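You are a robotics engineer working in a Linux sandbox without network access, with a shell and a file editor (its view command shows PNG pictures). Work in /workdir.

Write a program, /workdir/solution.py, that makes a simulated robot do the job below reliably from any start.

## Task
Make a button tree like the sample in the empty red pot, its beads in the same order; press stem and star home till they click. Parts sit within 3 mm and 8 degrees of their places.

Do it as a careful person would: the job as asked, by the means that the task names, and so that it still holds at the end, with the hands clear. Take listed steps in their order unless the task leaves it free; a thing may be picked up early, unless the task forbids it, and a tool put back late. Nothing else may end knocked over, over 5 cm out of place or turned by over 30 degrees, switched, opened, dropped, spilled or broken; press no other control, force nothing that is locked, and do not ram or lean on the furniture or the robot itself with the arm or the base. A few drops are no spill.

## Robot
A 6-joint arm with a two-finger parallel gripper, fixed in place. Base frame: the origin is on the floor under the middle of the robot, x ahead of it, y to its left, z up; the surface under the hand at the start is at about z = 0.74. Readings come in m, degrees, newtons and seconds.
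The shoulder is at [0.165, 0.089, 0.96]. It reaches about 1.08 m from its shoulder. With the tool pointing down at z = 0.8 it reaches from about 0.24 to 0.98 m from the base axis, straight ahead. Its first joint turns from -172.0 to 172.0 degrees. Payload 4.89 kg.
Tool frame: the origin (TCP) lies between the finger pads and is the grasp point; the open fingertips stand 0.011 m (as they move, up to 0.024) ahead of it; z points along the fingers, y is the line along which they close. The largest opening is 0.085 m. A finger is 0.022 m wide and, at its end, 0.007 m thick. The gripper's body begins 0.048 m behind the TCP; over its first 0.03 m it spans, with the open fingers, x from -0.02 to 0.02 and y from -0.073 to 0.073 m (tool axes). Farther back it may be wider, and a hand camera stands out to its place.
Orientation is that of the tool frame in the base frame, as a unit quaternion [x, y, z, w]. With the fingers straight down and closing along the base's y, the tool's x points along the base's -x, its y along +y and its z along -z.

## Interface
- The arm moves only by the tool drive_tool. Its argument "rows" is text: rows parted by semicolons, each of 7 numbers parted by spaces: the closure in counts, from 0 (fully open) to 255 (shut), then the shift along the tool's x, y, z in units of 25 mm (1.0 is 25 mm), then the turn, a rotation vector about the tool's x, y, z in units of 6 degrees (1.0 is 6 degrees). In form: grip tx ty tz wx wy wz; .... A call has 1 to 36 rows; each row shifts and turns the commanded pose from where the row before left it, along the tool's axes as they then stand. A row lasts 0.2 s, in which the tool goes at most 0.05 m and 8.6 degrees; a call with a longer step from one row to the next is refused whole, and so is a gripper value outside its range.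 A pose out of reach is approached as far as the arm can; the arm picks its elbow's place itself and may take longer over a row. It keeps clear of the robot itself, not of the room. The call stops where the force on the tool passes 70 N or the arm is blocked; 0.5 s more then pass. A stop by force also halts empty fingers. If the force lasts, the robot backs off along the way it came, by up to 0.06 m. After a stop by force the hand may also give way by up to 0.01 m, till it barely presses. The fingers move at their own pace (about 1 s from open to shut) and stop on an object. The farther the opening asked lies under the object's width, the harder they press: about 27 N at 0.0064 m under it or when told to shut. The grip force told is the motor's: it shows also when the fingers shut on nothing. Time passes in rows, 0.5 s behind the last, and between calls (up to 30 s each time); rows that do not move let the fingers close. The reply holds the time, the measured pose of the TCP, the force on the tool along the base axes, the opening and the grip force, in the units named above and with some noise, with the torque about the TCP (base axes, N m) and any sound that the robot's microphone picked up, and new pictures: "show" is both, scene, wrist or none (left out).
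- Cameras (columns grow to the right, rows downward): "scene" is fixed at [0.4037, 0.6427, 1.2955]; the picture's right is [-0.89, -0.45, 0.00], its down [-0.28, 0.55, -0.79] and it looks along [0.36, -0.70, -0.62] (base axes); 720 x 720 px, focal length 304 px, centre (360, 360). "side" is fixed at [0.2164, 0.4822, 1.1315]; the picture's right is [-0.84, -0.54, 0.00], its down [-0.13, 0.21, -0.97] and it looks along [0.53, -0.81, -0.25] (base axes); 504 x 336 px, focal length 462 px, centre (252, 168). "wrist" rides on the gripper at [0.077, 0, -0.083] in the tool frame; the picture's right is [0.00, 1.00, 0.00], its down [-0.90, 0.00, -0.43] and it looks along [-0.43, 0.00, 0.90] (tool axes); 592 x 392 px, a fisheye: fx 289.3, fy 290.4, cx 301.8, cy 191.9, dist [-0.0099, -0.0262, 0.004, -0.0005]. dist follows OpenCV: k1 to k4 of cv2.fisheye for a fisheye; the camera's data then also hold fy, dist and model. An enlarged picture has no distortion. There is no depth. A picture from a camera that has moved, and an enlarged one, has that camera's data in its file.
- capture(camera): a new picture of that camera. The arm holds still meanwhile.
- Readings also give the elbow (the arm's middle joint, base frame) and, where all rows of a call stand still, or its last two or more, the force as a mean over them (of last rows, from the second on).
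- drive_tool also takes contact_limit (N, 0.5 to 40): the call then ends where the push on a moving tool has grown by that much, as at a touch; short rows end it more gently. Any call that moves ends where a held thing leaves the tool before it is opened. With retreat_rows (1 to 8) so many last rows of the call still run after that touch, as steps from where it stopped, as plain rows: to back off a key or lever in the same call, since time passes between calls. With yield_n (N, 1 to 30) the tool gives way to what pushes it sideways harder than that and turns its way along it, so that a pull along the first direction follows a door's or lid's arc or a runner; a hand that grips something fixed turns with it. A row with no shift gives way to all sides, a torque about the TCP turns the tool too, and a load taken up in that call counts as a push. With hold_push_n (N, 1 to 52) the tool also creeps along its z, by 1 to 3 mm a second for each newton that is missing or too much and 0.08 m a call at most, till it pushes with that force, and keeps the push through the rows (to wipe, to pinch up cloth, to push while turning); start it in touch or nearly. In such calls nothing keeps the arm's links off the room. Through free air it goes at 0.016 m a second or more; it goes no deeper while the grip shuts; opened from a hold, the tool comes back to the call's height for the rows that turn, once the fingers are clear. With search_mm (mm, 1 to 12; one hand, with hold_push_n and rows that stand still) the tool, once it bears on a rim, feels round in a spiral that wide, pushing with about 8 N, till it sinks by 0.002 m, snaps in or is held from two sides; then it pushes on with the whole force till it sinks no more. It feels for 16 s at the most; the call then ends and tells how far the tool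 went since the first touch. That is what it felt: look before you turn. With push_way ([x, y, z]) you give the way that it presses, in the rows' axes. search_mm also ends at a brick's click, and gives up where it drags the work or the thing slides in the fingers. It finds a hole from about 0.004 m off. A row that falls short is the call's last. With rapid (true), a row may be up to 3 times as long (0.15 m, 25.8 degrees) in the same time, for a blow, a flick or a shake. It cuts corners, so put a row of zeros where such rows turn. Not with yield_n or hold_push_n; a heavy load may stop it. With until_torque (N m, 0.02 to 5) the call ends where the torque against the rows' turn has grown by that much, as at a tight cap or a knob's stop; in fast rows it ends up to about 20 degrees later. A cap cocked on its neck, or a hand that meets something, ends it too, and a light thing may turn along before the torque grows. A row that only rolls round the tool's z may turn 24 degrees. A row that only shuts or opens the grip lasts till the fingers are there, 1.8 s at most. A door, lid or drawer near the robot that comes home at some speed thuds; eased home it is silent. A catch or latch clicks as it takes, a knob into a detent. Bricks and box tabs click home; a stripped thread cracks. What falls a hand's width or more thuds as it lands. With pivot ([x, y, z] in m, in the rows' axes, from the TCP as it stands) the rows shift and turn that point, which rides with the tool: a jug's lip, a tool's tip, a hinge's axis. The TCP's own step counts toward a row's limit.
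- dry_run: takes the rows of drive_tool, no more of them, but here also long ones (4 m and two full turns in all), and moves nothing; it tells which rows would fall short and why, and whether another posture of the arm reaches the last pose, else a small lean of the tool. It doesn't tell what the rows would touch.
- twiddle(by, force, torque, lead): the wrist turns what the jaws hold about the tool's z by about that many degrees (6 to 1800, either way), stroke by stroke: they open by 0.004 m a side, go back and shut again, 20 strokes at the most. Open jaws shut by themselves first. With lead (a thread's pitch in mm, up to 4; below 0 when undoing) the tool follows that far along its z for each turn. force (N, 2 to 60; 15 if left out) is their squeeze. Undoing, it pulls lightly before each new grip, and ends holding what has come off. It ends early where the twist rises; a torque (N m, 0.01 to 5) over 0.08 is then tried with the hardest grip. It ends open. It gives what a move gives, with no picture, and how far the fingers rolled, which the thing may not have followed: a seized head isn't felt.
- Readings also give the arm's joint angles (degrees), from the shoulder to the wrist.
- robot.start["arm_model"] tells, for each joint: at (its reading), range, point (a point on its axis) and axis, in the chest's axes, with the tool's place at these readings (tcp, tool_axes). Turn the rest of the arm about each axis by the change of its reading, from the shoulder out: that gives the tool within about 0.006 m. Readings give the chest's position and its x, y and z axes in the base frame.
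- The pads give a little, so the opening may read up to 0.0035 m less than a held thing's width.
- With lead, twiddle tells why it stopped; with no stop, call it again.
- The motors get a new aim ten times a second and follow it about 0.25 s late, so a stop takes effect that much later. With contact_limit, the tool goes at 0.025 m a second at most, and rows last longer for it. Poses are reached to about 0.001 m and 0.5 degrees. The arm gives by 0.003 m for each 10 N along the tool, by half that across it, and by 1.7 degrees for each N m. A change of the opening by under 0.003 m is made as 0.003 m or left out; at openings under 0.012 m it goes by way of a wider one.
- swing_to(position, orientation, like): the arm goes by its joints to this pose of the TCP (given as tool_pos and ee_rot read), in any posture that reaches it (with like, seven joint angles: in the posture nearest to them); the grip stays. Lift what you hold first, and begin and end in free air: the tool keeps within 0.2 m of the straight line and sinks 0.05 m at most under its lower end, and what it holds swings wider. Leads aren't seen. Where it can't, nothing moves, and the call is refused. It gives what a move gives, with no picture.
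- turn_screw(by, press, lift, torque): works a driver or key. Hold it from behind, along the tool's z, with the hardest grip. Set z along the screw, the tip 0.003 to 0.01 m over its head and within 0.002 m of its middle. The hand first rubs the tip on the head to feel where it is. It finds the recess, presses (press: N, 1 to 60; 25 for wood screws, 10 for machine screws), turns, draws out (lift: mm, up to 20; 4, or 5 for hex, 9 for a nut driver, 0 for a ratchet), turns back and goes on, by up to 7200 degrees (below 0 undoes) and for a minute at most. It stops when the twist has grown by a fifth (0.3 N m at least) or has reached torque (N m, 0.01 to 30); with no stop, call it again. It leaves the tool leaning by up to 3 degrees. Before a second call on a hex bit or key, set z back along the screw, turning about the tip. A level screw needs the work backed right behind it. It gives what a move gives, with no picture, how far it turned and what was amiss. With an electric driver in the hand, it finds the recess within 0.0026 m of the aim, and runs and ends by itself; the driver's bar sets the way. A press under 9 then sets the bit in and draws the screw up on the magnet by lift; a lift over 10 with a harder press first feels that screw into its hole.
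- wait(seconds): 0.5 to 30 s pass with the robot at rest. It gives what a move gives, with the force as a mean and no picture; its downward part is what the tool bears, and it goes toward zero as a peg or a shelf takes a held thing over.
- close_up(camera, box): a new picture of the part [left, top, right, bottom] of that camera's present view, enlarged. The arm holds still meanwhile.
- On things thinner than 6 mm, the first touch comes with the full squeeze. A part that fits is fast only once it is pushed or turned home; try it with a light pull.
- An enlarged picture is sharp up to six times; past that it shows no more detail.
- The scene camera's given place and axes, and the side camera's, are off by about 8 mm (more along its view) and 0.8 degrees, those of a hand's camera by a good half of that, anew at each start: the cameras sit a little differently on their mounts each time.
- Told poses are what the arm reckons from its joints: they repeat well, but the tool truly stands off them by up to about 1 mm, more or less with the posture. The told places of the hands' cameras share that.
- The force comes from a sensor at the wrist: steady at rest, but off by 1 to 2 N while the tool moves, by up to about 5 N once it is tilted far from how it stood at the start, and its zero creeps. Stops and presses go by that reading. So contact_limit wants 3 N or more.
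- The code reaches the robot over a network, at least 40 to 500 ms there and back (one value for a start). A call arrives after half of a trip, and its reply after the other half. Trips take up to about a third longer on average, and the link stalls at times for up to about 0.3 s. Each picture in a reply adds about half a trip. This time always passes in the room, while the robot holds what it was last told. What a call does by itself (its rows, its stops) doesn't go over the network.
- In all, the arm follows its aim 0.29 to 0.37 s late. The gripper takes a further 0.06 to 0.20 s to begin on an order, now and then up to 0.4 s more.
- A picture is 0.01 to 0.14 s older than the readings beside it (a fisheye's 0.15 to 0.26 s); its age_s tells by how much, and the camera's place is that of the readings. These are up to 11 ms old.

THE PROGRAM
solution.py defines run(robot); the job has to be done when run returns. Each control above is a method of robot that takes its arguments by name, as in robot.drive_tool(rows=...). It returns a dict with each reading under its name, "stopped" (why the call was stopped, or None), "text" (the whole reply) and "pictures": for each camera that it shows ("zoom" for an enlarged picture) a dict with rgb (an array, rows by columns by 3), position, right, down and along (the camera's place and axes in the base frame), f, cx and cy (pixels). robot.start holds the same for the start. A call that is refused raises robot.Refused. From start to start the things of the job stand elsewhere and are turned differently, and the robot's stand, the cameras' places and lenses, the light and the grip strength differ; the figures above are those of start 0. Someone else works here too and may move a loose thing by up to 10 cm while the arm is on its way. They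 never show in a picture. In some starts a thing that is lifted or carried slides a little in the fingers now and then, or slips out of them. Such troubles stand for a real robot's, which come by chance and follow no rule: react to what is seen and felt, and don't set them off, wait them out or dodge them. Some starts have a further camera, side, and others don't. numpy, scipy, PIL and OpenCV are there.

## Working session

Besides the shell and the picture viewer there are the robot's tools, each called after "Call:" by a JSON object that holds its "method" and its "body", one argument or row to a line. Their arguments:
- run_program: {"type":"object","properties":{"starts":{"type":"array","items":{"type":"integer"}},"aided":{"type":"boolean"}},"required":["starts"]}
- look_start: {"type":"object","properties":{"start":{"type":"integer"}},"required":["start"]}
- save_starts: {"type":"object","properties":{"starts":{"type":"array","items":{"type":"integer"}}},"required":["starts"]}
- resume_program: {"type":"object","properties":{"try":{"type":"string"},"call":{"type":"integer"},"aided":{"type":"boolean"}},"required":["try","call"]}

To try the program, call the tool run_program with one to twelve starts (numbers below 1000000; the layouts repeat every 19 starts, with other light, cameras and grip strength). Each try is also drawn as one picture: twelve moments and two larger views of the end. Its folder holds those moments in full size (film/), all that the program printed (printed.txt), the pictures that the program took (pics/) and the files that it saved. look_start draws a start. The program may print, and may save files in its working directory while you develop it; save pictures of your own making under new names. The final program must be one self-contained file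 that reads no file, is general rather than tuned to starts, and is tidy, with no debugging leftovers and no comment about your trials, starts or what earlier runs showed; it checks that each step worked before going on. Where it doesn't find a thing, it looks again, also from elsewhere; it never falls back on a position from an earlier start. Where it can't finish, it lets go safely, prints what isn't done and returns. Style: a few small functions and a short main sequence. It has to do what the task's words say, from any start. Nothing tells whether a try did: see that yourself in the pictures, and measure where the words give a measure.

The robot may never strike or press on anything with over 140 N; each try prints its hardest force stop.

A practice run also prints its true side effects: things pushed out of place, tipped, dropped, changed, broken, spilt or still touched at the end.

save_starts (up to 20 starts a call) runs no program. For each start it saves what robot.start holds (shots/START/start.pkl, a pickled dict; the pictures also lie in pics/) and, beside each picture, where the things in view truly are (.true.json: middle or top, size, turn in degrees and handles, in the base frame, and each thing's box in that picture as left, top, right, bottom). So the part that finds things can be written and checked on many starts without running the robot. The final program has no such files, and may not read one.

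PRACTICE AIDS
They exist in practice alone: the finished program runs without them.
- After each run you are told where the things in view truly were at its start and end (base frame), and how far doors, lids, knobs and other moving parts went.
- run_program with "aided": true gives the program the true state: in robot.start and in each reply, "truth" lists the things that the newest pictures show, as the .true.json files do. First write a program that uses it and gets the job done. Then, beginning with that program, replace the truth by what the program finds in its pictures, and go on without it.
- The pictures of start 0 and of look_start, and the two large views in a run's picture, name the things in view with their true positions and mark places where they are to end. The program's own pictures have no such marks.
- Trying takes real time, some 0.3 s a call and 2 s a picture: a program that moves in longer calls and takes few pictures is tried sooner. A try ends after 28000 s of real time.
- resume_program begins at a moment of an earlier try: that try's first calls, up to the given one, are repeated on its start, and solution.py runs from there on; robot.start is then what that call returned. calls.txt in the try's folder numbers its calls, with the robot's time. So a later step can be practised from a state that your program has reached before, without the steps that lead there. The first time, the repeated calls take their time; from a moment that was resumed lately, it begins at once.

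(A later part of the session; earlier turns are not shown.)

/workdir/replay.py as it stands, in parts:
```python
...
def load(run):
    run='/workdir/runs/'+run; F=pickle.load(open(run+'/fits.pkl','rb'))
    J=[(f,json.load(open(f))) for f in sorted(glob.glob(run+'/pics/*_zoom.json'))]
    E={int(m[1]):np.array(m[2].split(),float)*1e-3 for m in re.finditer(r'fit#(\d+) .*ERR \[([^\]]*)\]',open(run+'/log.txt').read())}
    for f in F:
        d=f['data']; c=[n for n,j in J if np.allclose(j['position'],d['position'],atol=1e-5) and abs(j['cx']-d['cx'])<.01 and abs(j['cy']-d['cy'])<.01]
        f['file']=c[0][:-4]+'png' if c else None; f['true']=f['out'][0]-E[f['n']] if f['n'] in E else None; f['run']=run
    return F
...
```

View /workdir/start0/pics/000_side.png

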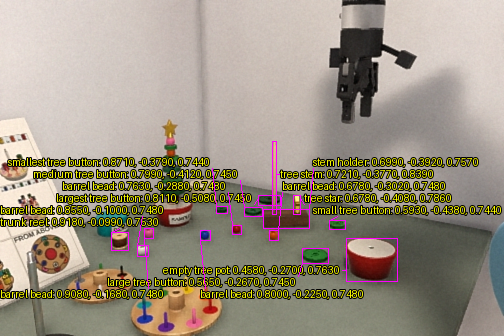

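Call:
{"method": "run_program", "body": {
  "starts": [412,413,414,415,416,417,418]
}}

```text
start 412: the program ran to its end; ended at 878 s after 320 calls; force stops 0; side effects: none; picture: runs/041_start412/film.png
truly, at the start (base frame, m): empty tree pot middle [0.748, -0.157, 0.763], turned -4.0 degrees; trunk reel middle [0.881, 0.019, 0.753], turned -82.0 degrees; largest tree button middle [0.652, -0.448, 0.745], turned -107.0 degrees; barrel bead middle [0.549, -0.22, 0.748], turned 43.0 degrees; large tree button middle [0.526, -0.38, 0.745], turned -73.0 degrees; barrel bead middle [0.792, -0.39, 0.748], turned 70.0 degrees; medium tree button middle [0.82, -0.045, 0.745], turned -173.0 degrees; barrel bead middle [0.831, -0.196, 0.748], turned 167.0 degrees; small tree button middle [0.568, -0.137, 0.744], turned -70.0 degrees; barrel bead middle [0.696, -0.272, 0.748], turned -87.0 degrees; smallest tree button middle [0.754, -0.032, 0.744], turned 57.0 degrees; barrel bead middle [0.64, -0.165, 0.748], turned -169.0 degrees; tree stem middle [0.831, -0.29, 0.839], turned -104.0 degrees; tree star middle [0.781, -0.278, 0.786], turned -104.0 degrees; long spacer middle [0.6, 0.247, 0.762], turned -90.0 degrees; short spacer middle [0.6, 0.306, 0.748], turned -90.0 degrees
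truly, at the end (base frame, m): empty tree pot middle [0.748, -0.157, 0.763], turned -4.0 degrees; trunk reel middle [0.748, -0.157, 0.799], turned -93.0 degrees; largest tree button middle [0.747, -0.157, 0.816], turned -37.0 degrees; barrel bead middle [0.747, -0.158, 0.829], turned 30.0 degrees; large tree button middle [0.747, -0.157, 0.841], turned -83.0 degrees; barrel bead middle [0.747, -0.157, 0.853], turned 116.0 degrees; medium tree button middle [0.747, -0.157, 0.866], turned -173.0 degrees; barrel bead middle [0.748, -0.157, 0.878], turned 80.0 degrees; small tree button middle [0.747, -0.157, 0.891], turned -70.0 degrees; barrel bead middle [0.747, -0.158, 0.903], turned -86.0 degrees; smallest tree button middle [0.748, -0.158, 0.916], turned 59.0 degrees; barrel bead middle [0.747, -0.158, 0.928], turned -120.0 degrees; tree stem middle [0.748, -0.158, 0.855], turned -104.0 degrees; tree star middle [0.748, -0.157, 0.958], turned 180.0 degrees
The tree is done.

start 413: the program ran to its end; ended at 815 s after 316 calls; force stops 0; side effects: none; picture: runs/041_start413/film.png
truly, at the start (base frame, m): empty tree pot middle [0.621, -0.094, 0.763], turned 84.0 degrees; trunk reel middle [0.77, -0.247, 0.753], turned 84.0 degrees; largest tree button middle [0.839, -0.031, 0.745], turned -24.0 degrees; barrel bead middle [0.709, -0.06, 0.748], turned 95.0 degrees; large tree button middle [0.732, -0.121, 0.745], turned -78.0 degrees; barrel bead middle [0.598, -0.314, 0.748], turned -69.0 degrees; medium tree button middle [0.506, -0.122, 0.745], turned 59.0 degrees; barrel bead middle [0.658, -0.257, 0.748], turned 170.0 degrees; small tree button middle [0.503, -0.363, 0.744], turned 139.0 degrees; barrel bead middle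 [0.767, -0.323, 0.748], turned -12.0 degrees; smallest tree button middle [0.565, -0.387, 0.744], turned -160.0 degrees; barrel bead middle [0.483, -0.305, 0.748], turned -27.0 degrees; tree stem middle [0.719, -0.38, 0.839], turned -84.0 degrees; tree star middle [0.668, -0.385, 0.786], turned -84.0 degrees
truly, at the end (base frame, m): empty tree pot middle [0.621, -0.094, 0.763], turned 84.0 degrees; trunk reel middle [0.621, -0.094, 0.799], turned 84.0 degrees; largest tree button middle [0.62, -0.094, 0.816], turned -22.0 degrees; barrel bead middle [0.621, -0.094, 0.829], turned 111.0 degrees; large tree button middle [0.62, -0.094, 0.841], turned -87.0 degrees; barrel bead middle [0.621, -0.094, 0.853], turned -66.0 degrees; medium tree button middle [0.62, -0.094, 0.866], turned 59.0 degrees; barrel bead middle [0.621, -0.094, 0.878], turned 170.0 degrees; small tree button middle [0.62, -0.094, 0.891], turned 160.0 degrees; barrel bead middle [0.621, -0.094, 0.903], turned -21.0 degrees; smallest tree button middle [0.621, -0.094, 0.916], turned -160.0 degrees; barrel bead middle [0.621, -0.094, 0.928], turned -26.0 degrees; tree stem middle [0.621, -0.094, 0.855], turned -50.0 degrees; tree star middle [0.62, -0.094, 0.958], turned 0.0 degrees
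The tree is done.

start 414: the program ran to its end; ended at 739 s after 316 calls; force stops 0; side effects: none; picture: runs/041_start414/film.png
truly, at the start (base frame, m): empty tree pot middle [0.551, -0.135, 0.763], turned 0.0 degrees; trunk reel middle [0.754, -0.192, 0.753], turned -162.0 degrees; largest tree button middle [0.74, 0.005, 0.745], turned -138.0 degrees; barrel bead middle [0.48, -0.009, 0.748], turned -20.0 degrees; large tree button middle [0.497, -0.257, 0.745], turned 174.0 degrees; barrel bead middle [0.443, -0.107, 0.748], turned -13.0 degrees; medium tree button middle [0.854, -0.051, 0.745], turned 165.0 degrees; barrel bead middle [0.587, 0.035, 0.748], turned -138.0 degrees; small tree button middle [0.403, -0.256, 0.744], turned 43.0 degrees; barrel bead middle [0.744, 0.08, 0.748], turned -121.0 degrees; smallest tree button middle [0.82, -0.177, 0.744], turned -6.0 degrees; barrel bead middle [0.867, 0.007, 0.748], turned -55.0 degrees; tree stem middle [0.696, -0.391, 0.839], turned -106.0 degrees; tree star middle [0.646, -0.377, 0.786], turned -106.0 degrees; stem holder middle [0.671, -0.384, 0.757], turned -106.0 degrees
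truly, at the end (base frame, m): empty tree pot middle [0.551, -0.135, 0.763], turned 0.0 degrees; trunk reel middle [0.551, -0.135, 0.799], turned -159.0 degrees; largest tree button middle [0.551, -0.134, 0.816], turned -157.0 degrees; barrel bead middle [0.552, -0.134, 0.829], turned -20.0 degrees; large tree button middle [0.551, -0.134, 0.841], turned 171.0 degrees; barrel bead middle [0.552, -0.135, 0.854], turned -9.0 degrees; medium tree button middle [0.551, -0.134, 0.866], turned 112.0 degrees; barrel bead middle [0.551, -0.135, 0.878], turned -164.0 degrees; small tree button middle [0.551, -0.134, 0.891], turned 41.0 degrees; barrel bead middle [0.552, -0.134, 0.903], turned -172.0 degrees; smallest tree button middle [0.552, -0.134, 0.916], turned -4.0 degrees; barrel bead middle [0.552, -0.135, 0.928], turned -85.0 degrees; tree stem middle [0.551, -0.134, 0.855], turned -26.0 degrees; tree star middle [0.552, -0.134, 0.958], turned 0.0 degrees
The tree is done.

start 415: the program ran to its end; ended at 793 s after 316 calls; force stops 0; side effects: none; picture: runs/041_start415/film.png
truly, at the start (base frame, m): empty tree pot middle [0.677, -0.273, 0.763], turned -169.0 degrees; trunk reel middle [0.519, -0.422, 0.753], turned -151.0 degrees; largest tree button middle [0.697, -0.167, 0.745], turned 24.0 degrees; barrel bead middle [0.595, -0.283, 0.748], turned -83.0 degrees; large tree button middle [0.804, -0.381, 0.745], turned -61.0 degrees; barrel bead middle [0.689, -0.371, 0.748], turned 86.0 degrees; medium tree button middle [0.839, -0.52, 0.745], turned 140.0 degrees; barrel bead middle [0.51, -0.242, 0.748], turned -80.0 degrees; small tree button middle [0.399, -0.454, 0.744], turned -147.0 degrees; barrel bead middle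 [0.495, -0.308, 0.748], turned -174.0 degrees; smallest tree button middle [0.61, -0.38, 0.744], turned 35.0 degrees; barrel bead middle [0.447, -0.348, 0.748], turned -68.0 degrees; tree stem middle [0.665, -0.512, 0.839], turned -83.0 degrees; tree star middle [0.613, -0.518, 0.786], turned -83.0 degrees; large turntable middle [0.61, 0.018, 0.757], turned -65.0 degrees; long spacer middle [0.55, 0.147, 0.762], turned -90.0 degrees
truly, at the end (base frame, m): empty tree pot middle [0.677, -0.273, 0.763], turned -169.0 degrees; trunk reel middle [0.677, -0.272, 0.799], turned -145.0 degrees; largest tree button middle [0.677, -0.273, 0.816], turned -16.0 degrees; barrel bead middle [0.677, -0.273, 0.829], turned -79.0 degrees; large tree button middle [0.677, -0.273, 0.841], turned -61.0 degrees; barrel bead middle [0.677, -0.273, 0.853], turned 119.0 degrees; medium tree button middle [0.677, -0.273, 0.866], turned -150.0 degrees; barrel bead middle [0.678, -0.273, 0.878], turned -80.0 degrees; small tree button middle [0.677, -0.273, 0.891], turned -147.0 degrees; barrel bead middle [0.677, -0.273, 0.903], turned -175.0 degrees; smallest tree button middle [0.677, -0.273, 0.916], turned 35.0 degrees; barrel bead middle [0.677, -0.273, 0.928], turned -67.0 degrees; tree stem middle [0.677, -0.273, 0.855], turned -43.0 degrees; tree star middle [0.677, -0.273, 0.958], turned 0.0 degrees; long spacer middle [0.55, 0.147, 0.762], turned -90.0 degrees; large turntable middle [0.61, 0.018, 0.757], turned -65.0 degrees
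The tree is done.

start 416: the program ran to its end; ended at 807 s after 347 calls; force stops 0; side effects: none; picture: runs/041_start416/film.png
truly, at the start (base frame, m): empty tree pot middle [0.802, -0.097, 0.763], turned 8.0 degrees; trunk reel middle [0.651, -0.033, 0.753], turned -58.0 degrees; largest tree button middle [0.949, -0.4, 0.745], turned -155.0 degrees; barrel bead middle [0.924, -0.102, 0.748], turned -37.0 degrees; large tree button middle [0.779, -0.208, 0.745], turned 80.0 degrees; barrel bead middle [0.615, -0.244, 0.748], turned 116.0 degrees; medium tree button middle [0.909, 0.035, 0.745], turned -26.0 degrees; barrel bead middle [0.644, -0.091, 0.748], turned -27.0 degrees; small tree button middle [0.912, -0.292, 0.744], turned 136.0 degrees; barrel bead middle [0.843, -0.232, 0.748], turned 85.0 degrees; smallest tree button middle [0.559, -0.107, 0.744], turned -49.0 degrees; barrel bead middle [0.736, 0.03, 0.748], turned 49.0 degrees; tree stem middle [0.827, -0.317, 0.839], turned -91.0 degrees; tree star middle [0.775, -0.316, 0.786], turned -91.0 degrees; long spacer middle [0.65, 0.297, 0.762], turned -90.0 degrees; large turntable middle [0.71, 0.168, 0.757], turned -65.0 degrees
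truly, at the end (base frame, m): empty tree pot middle [0.802, -0.097, 0.763], turned 8.0 degrees; trunk reel middle [0.802, -0.097, 0.799], turned -85.0 degrees; largest tree button middle [0.802, -0.098, 0.816], turned -81.0 degrees; barrel bead middle [0.803, -0.098, 0.829], turned -40.0 degrees; large tree button middle [0.803, -0.098, 0.841], turned 52.0 degrees; barrel bead middle [0.803, -0.098, 0.853], turned 125.0 degrees; medium tree button middle [0.803, -0.098, 0.866], turned -52.0 degrees; barrel bead middle [0.803, -0.098, 0.878], turned -26.0 degrees; small tree button middle [0.803, -0.098, 0.891], turned 139.0 degrees; barrel bead middle [0.803, -0.098, 0.903], turned 84.0 degrees; smallest tree button middle [0.803, -0.098, 0.916], turned -49.0 degrees; barrel bead middle [0.803, -0.098, 0.928], turned 59.0 degrees; tree stem middle [0.802, -0.098, 0.855], turned -41.0 degrees; tree star middle [0.803, -0.098, 0.958], turned 0.0 degrees
Once more: the bead is not where it was.
The tree is done.

start 417: the program ran to its end; ended at 797 s after 316 calls; force stops 0; side effects: none; picture: runs/041_start417/film.png
truly, at the start (base frame, m): empty tree pot middle [0.861, -0.203, 0.763], turned -154.0 degrees; trunk reel middle [0.972, -0.136, 0.753], turned 140.0 degrees; largest tree button middle [0.636, -0.443, 0.745], turned 41.0 degrees; barrel bead middle [0.918, -0.06, 0.748], turned -56.0 degrees; large tree button middle [0.527, -0.191, 0.745], turned -98.0 degrees; barrel bead middle [0.772, -0.398, 0.748], turned 93.0 degrees; medium tree button middle [0.937, -0.365, 0.745], turned 7.0 degrees; barrel bead middle [0.688, -0.263, 0.748], turned 102.0 degrees; small tree button middle [0.865, -0.494, 0.744], turned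 2.0 degrees; barrel bead middle [0.586, -0.231, 0.748], turned -57.0 degrees; smallest tree button middle [0.673, -0.31, 0.744], turned 148.0 degrees; barrel bead middle [0.685, -0.096, 0.748], turned -82.0 degrees; tree stem middle [0.785, -0.461, 0.839], turned -92.0 degrees; tree star middle [0.733, -0.459, 0.786], turned -92.0 degrees; long spacer middle [0.65, 0.197, 0.762], turned -90.0 degrees; large turntable middle [0.71, 0.068, 0.757], turned -65.0 degrees
truly, at the end (base frame, m): empty tree pot middle [0.861, -0.203, 0.763], turned -154.0 degrees; trunk reel middle [0.861, -0.203, 0.799], turned 92.0 degrees; largest tree button middle [0.861, -0.203, 0.816], turned 40.0 degrees; barrel bead middle [0.861, -0.204, 0.829], turned -68.0 degrees; large tree button middle [0.861, -0.204, 0.841], turned -97.0 degrees; barrel bead middle [0.861, -0.203, 0.853], turned 7.0 degrees; medium tree button middle [0.862, -0.204, 0.866], turned 20.0 degrees; barrel bead middle [0.862, -0.204, 0.878], turned 59.0 degrees; small tree button middle [0.861, -0.204, 0.891], turned 72.0 degrees; barrel bead middle [0.861, -0.204, 0.903], turned -59.0 degrees; smallest tree button middle [0.861, -0.204, 0.916], turned 148.0 degrees; barrel bead middle [0.862, -0.204, 0.928], turned -82.0 degrees; tree stem middle [0.861, -0.203, 0.855], turned -32.0 degrees; tree star middle [0.862, -0.204, 0.958], turned 0.0 degrees
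The tree is done.

start 418: the program ran to its end; ended at 808 s after 316 calls; force stops 0; side effects: none; picture: runs/041_start418/film.png
truly, at the start (base frame, m): empty tree pot middle [0.458, -0.27, 0.763], turned -95.0 degrees; trunk reel middle [0.918, -0.099, 0.753], turned 71.0 degrees; largest tree button middle [0.811, -0.508, 0.745], turned -101.0 degrees; barrel bead middle [0.763, -0.288, 0.748], turned -88.0 degrees; large tree button middle [0.565, -0.267, 0.745], turned 176.0 degrees; barrel bead middle [0.855, -0.1, 0.748], turned 87.0 degrees; medium tree button middle [0.799, -0.412, 0.745], turned -127.0 degrees; barrel bead middle [0.8, -0.225, 0.748], turned 86.0 degrees; small tree button middle [0.593, -0.438, 0.744], turned -26.0 degrees; barrel bead middle [0.678, -0.302, 0.748], turned 147.0 degrees; smallest tree button middle [0.871, -0.379, 0.744], turned -79.0 degrees; barrel bead middle [0.908, -0.168, 0.748], turned 126.0 degrees; tree stem middle [0.721, -0.377, 0.839], turned -54.0 degrees; tree star middle [0.678, -0.408, 0.786], turned -54.0 degrees; long spacer middle [0.6, 0.147, 0.762], turned -90.0 degrees; short spacer middle [0.6, 0.206, 0.748], turned -90.0 degrees
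truly, at the end (base frame, m): empty tree pot middle [0.458, -0.27, 0.763], turned -95.0 degrees; trunk reel middle [0.458, -0.27, 0.799], turned 73.0 degrees; largest tree button middle [0.458, -0.27, 0.816], turned -53.0 degrees; barrel bead middle [0.458, -0.27, 0.829], turned -85.0 degrees; large tree button middle [0.458, -0.271, 0.841], turned 142.0 degrees; barrel bead middle [0.459, -0.27, 0.853], turned 82.0 degrees; medium tree button middle [0.459, -0.27, 0.866], turned -128.0 degrees; barrel bead middle [0.459, -0.27, 0.878], turned 83.0 degrees; small tree button middle [0.458, -0.27, 0.891], turned -26.0 degrees; barrel bead middle [0.458, -0.27, 0.903], turned 146.0 degrees; smallest tree button middle [0.459, -0.27, 0.916], turned -79.0 degrees; barrel bead middle [0.459, -0.27, 0.928], turned 158.0 degrees; tree stem middle [0.458, -0.27, 0.855], turned -53.0 degrees; tree star middle [0.459, -0.27, 0.958], turned 0.0 degrees
The tree is done.
```

```bash
cd /workdir && python3 - <<'E'
import json,glob,cv2,numpy as np
tiles=[]
for s in range(412,419):
    J=[(f,json.load(open(f))) for f in sorted(glob.glob(f'runs/041_start{s}/pics/*_zoom.json'))]
    side=[f for f,j in J if j['along'][2]>-0.36]
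    pair=[]
    for f in (side[0],side[-1]):
        im=cv2.imread(f[:-4]+'png'); h,w=im.shape[:2]; pair.append(cv2.resize(im[:,int(w*.3):int(w*.7)],(110,275),interpolation=cv2.INTER_AREA))
    t=np.hstack(pair+[np.zeros((275,8,3),np.uint8)]); cv2.putText(t,f'{s} sample|built',(3,16),0,0.55,(0,255,255),2); tiles.append(t)
cv2.imwrite('/tmp/pairs.png',np.hstack(tiles))
E
cmp solution.py runs/041_start418/solution.py && cmp solution.py runs/040_start400/solution.py && echo "same file as tested"
grep -nE "open\(|pickle|truth|imwrite|np\.load|start ?[0-9]|LOG|import " solution.py; grep -n "print(" solution.py
```

```text
same file as tested
6:from dataclasses import dataclass
7:from functools import cached_property
9:import cv2
10:import numpy as np
11:from scipy import ndimage
12:from scipy.optimize import least_squares, linear_sum_assignment
13:from scipy.spatial.transform import Rotation
697:            print(f"Looking again: {trouble}.")
978:            print(f"Looking again: {trouble}.")
1309:            print(f"Once more: {trouble}.")
1371:        print(f"The hand stays where it is: {trouble}.")
1384:        print("The tree is done.")
1386:        print(f"The tree is not done, as {trouble}. {len(tree[1:])} of its {len(LAYERS) + 2} pieces are on.")
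```

View /tmp/pairs.png

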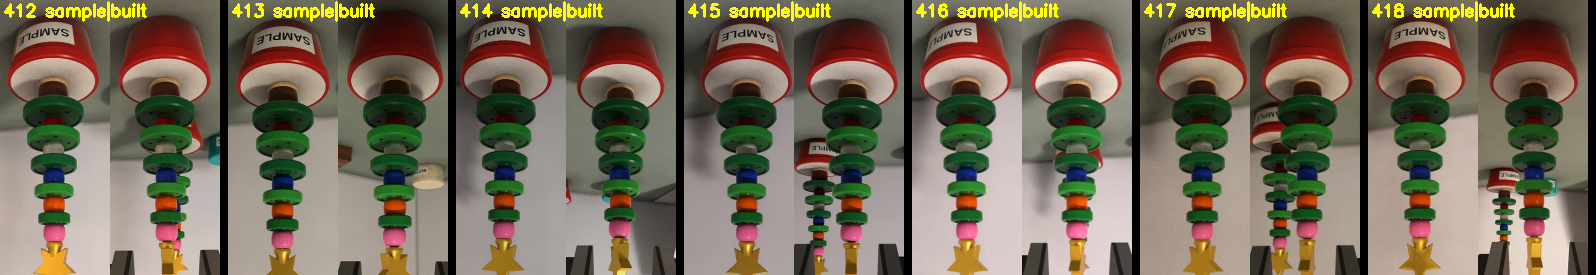

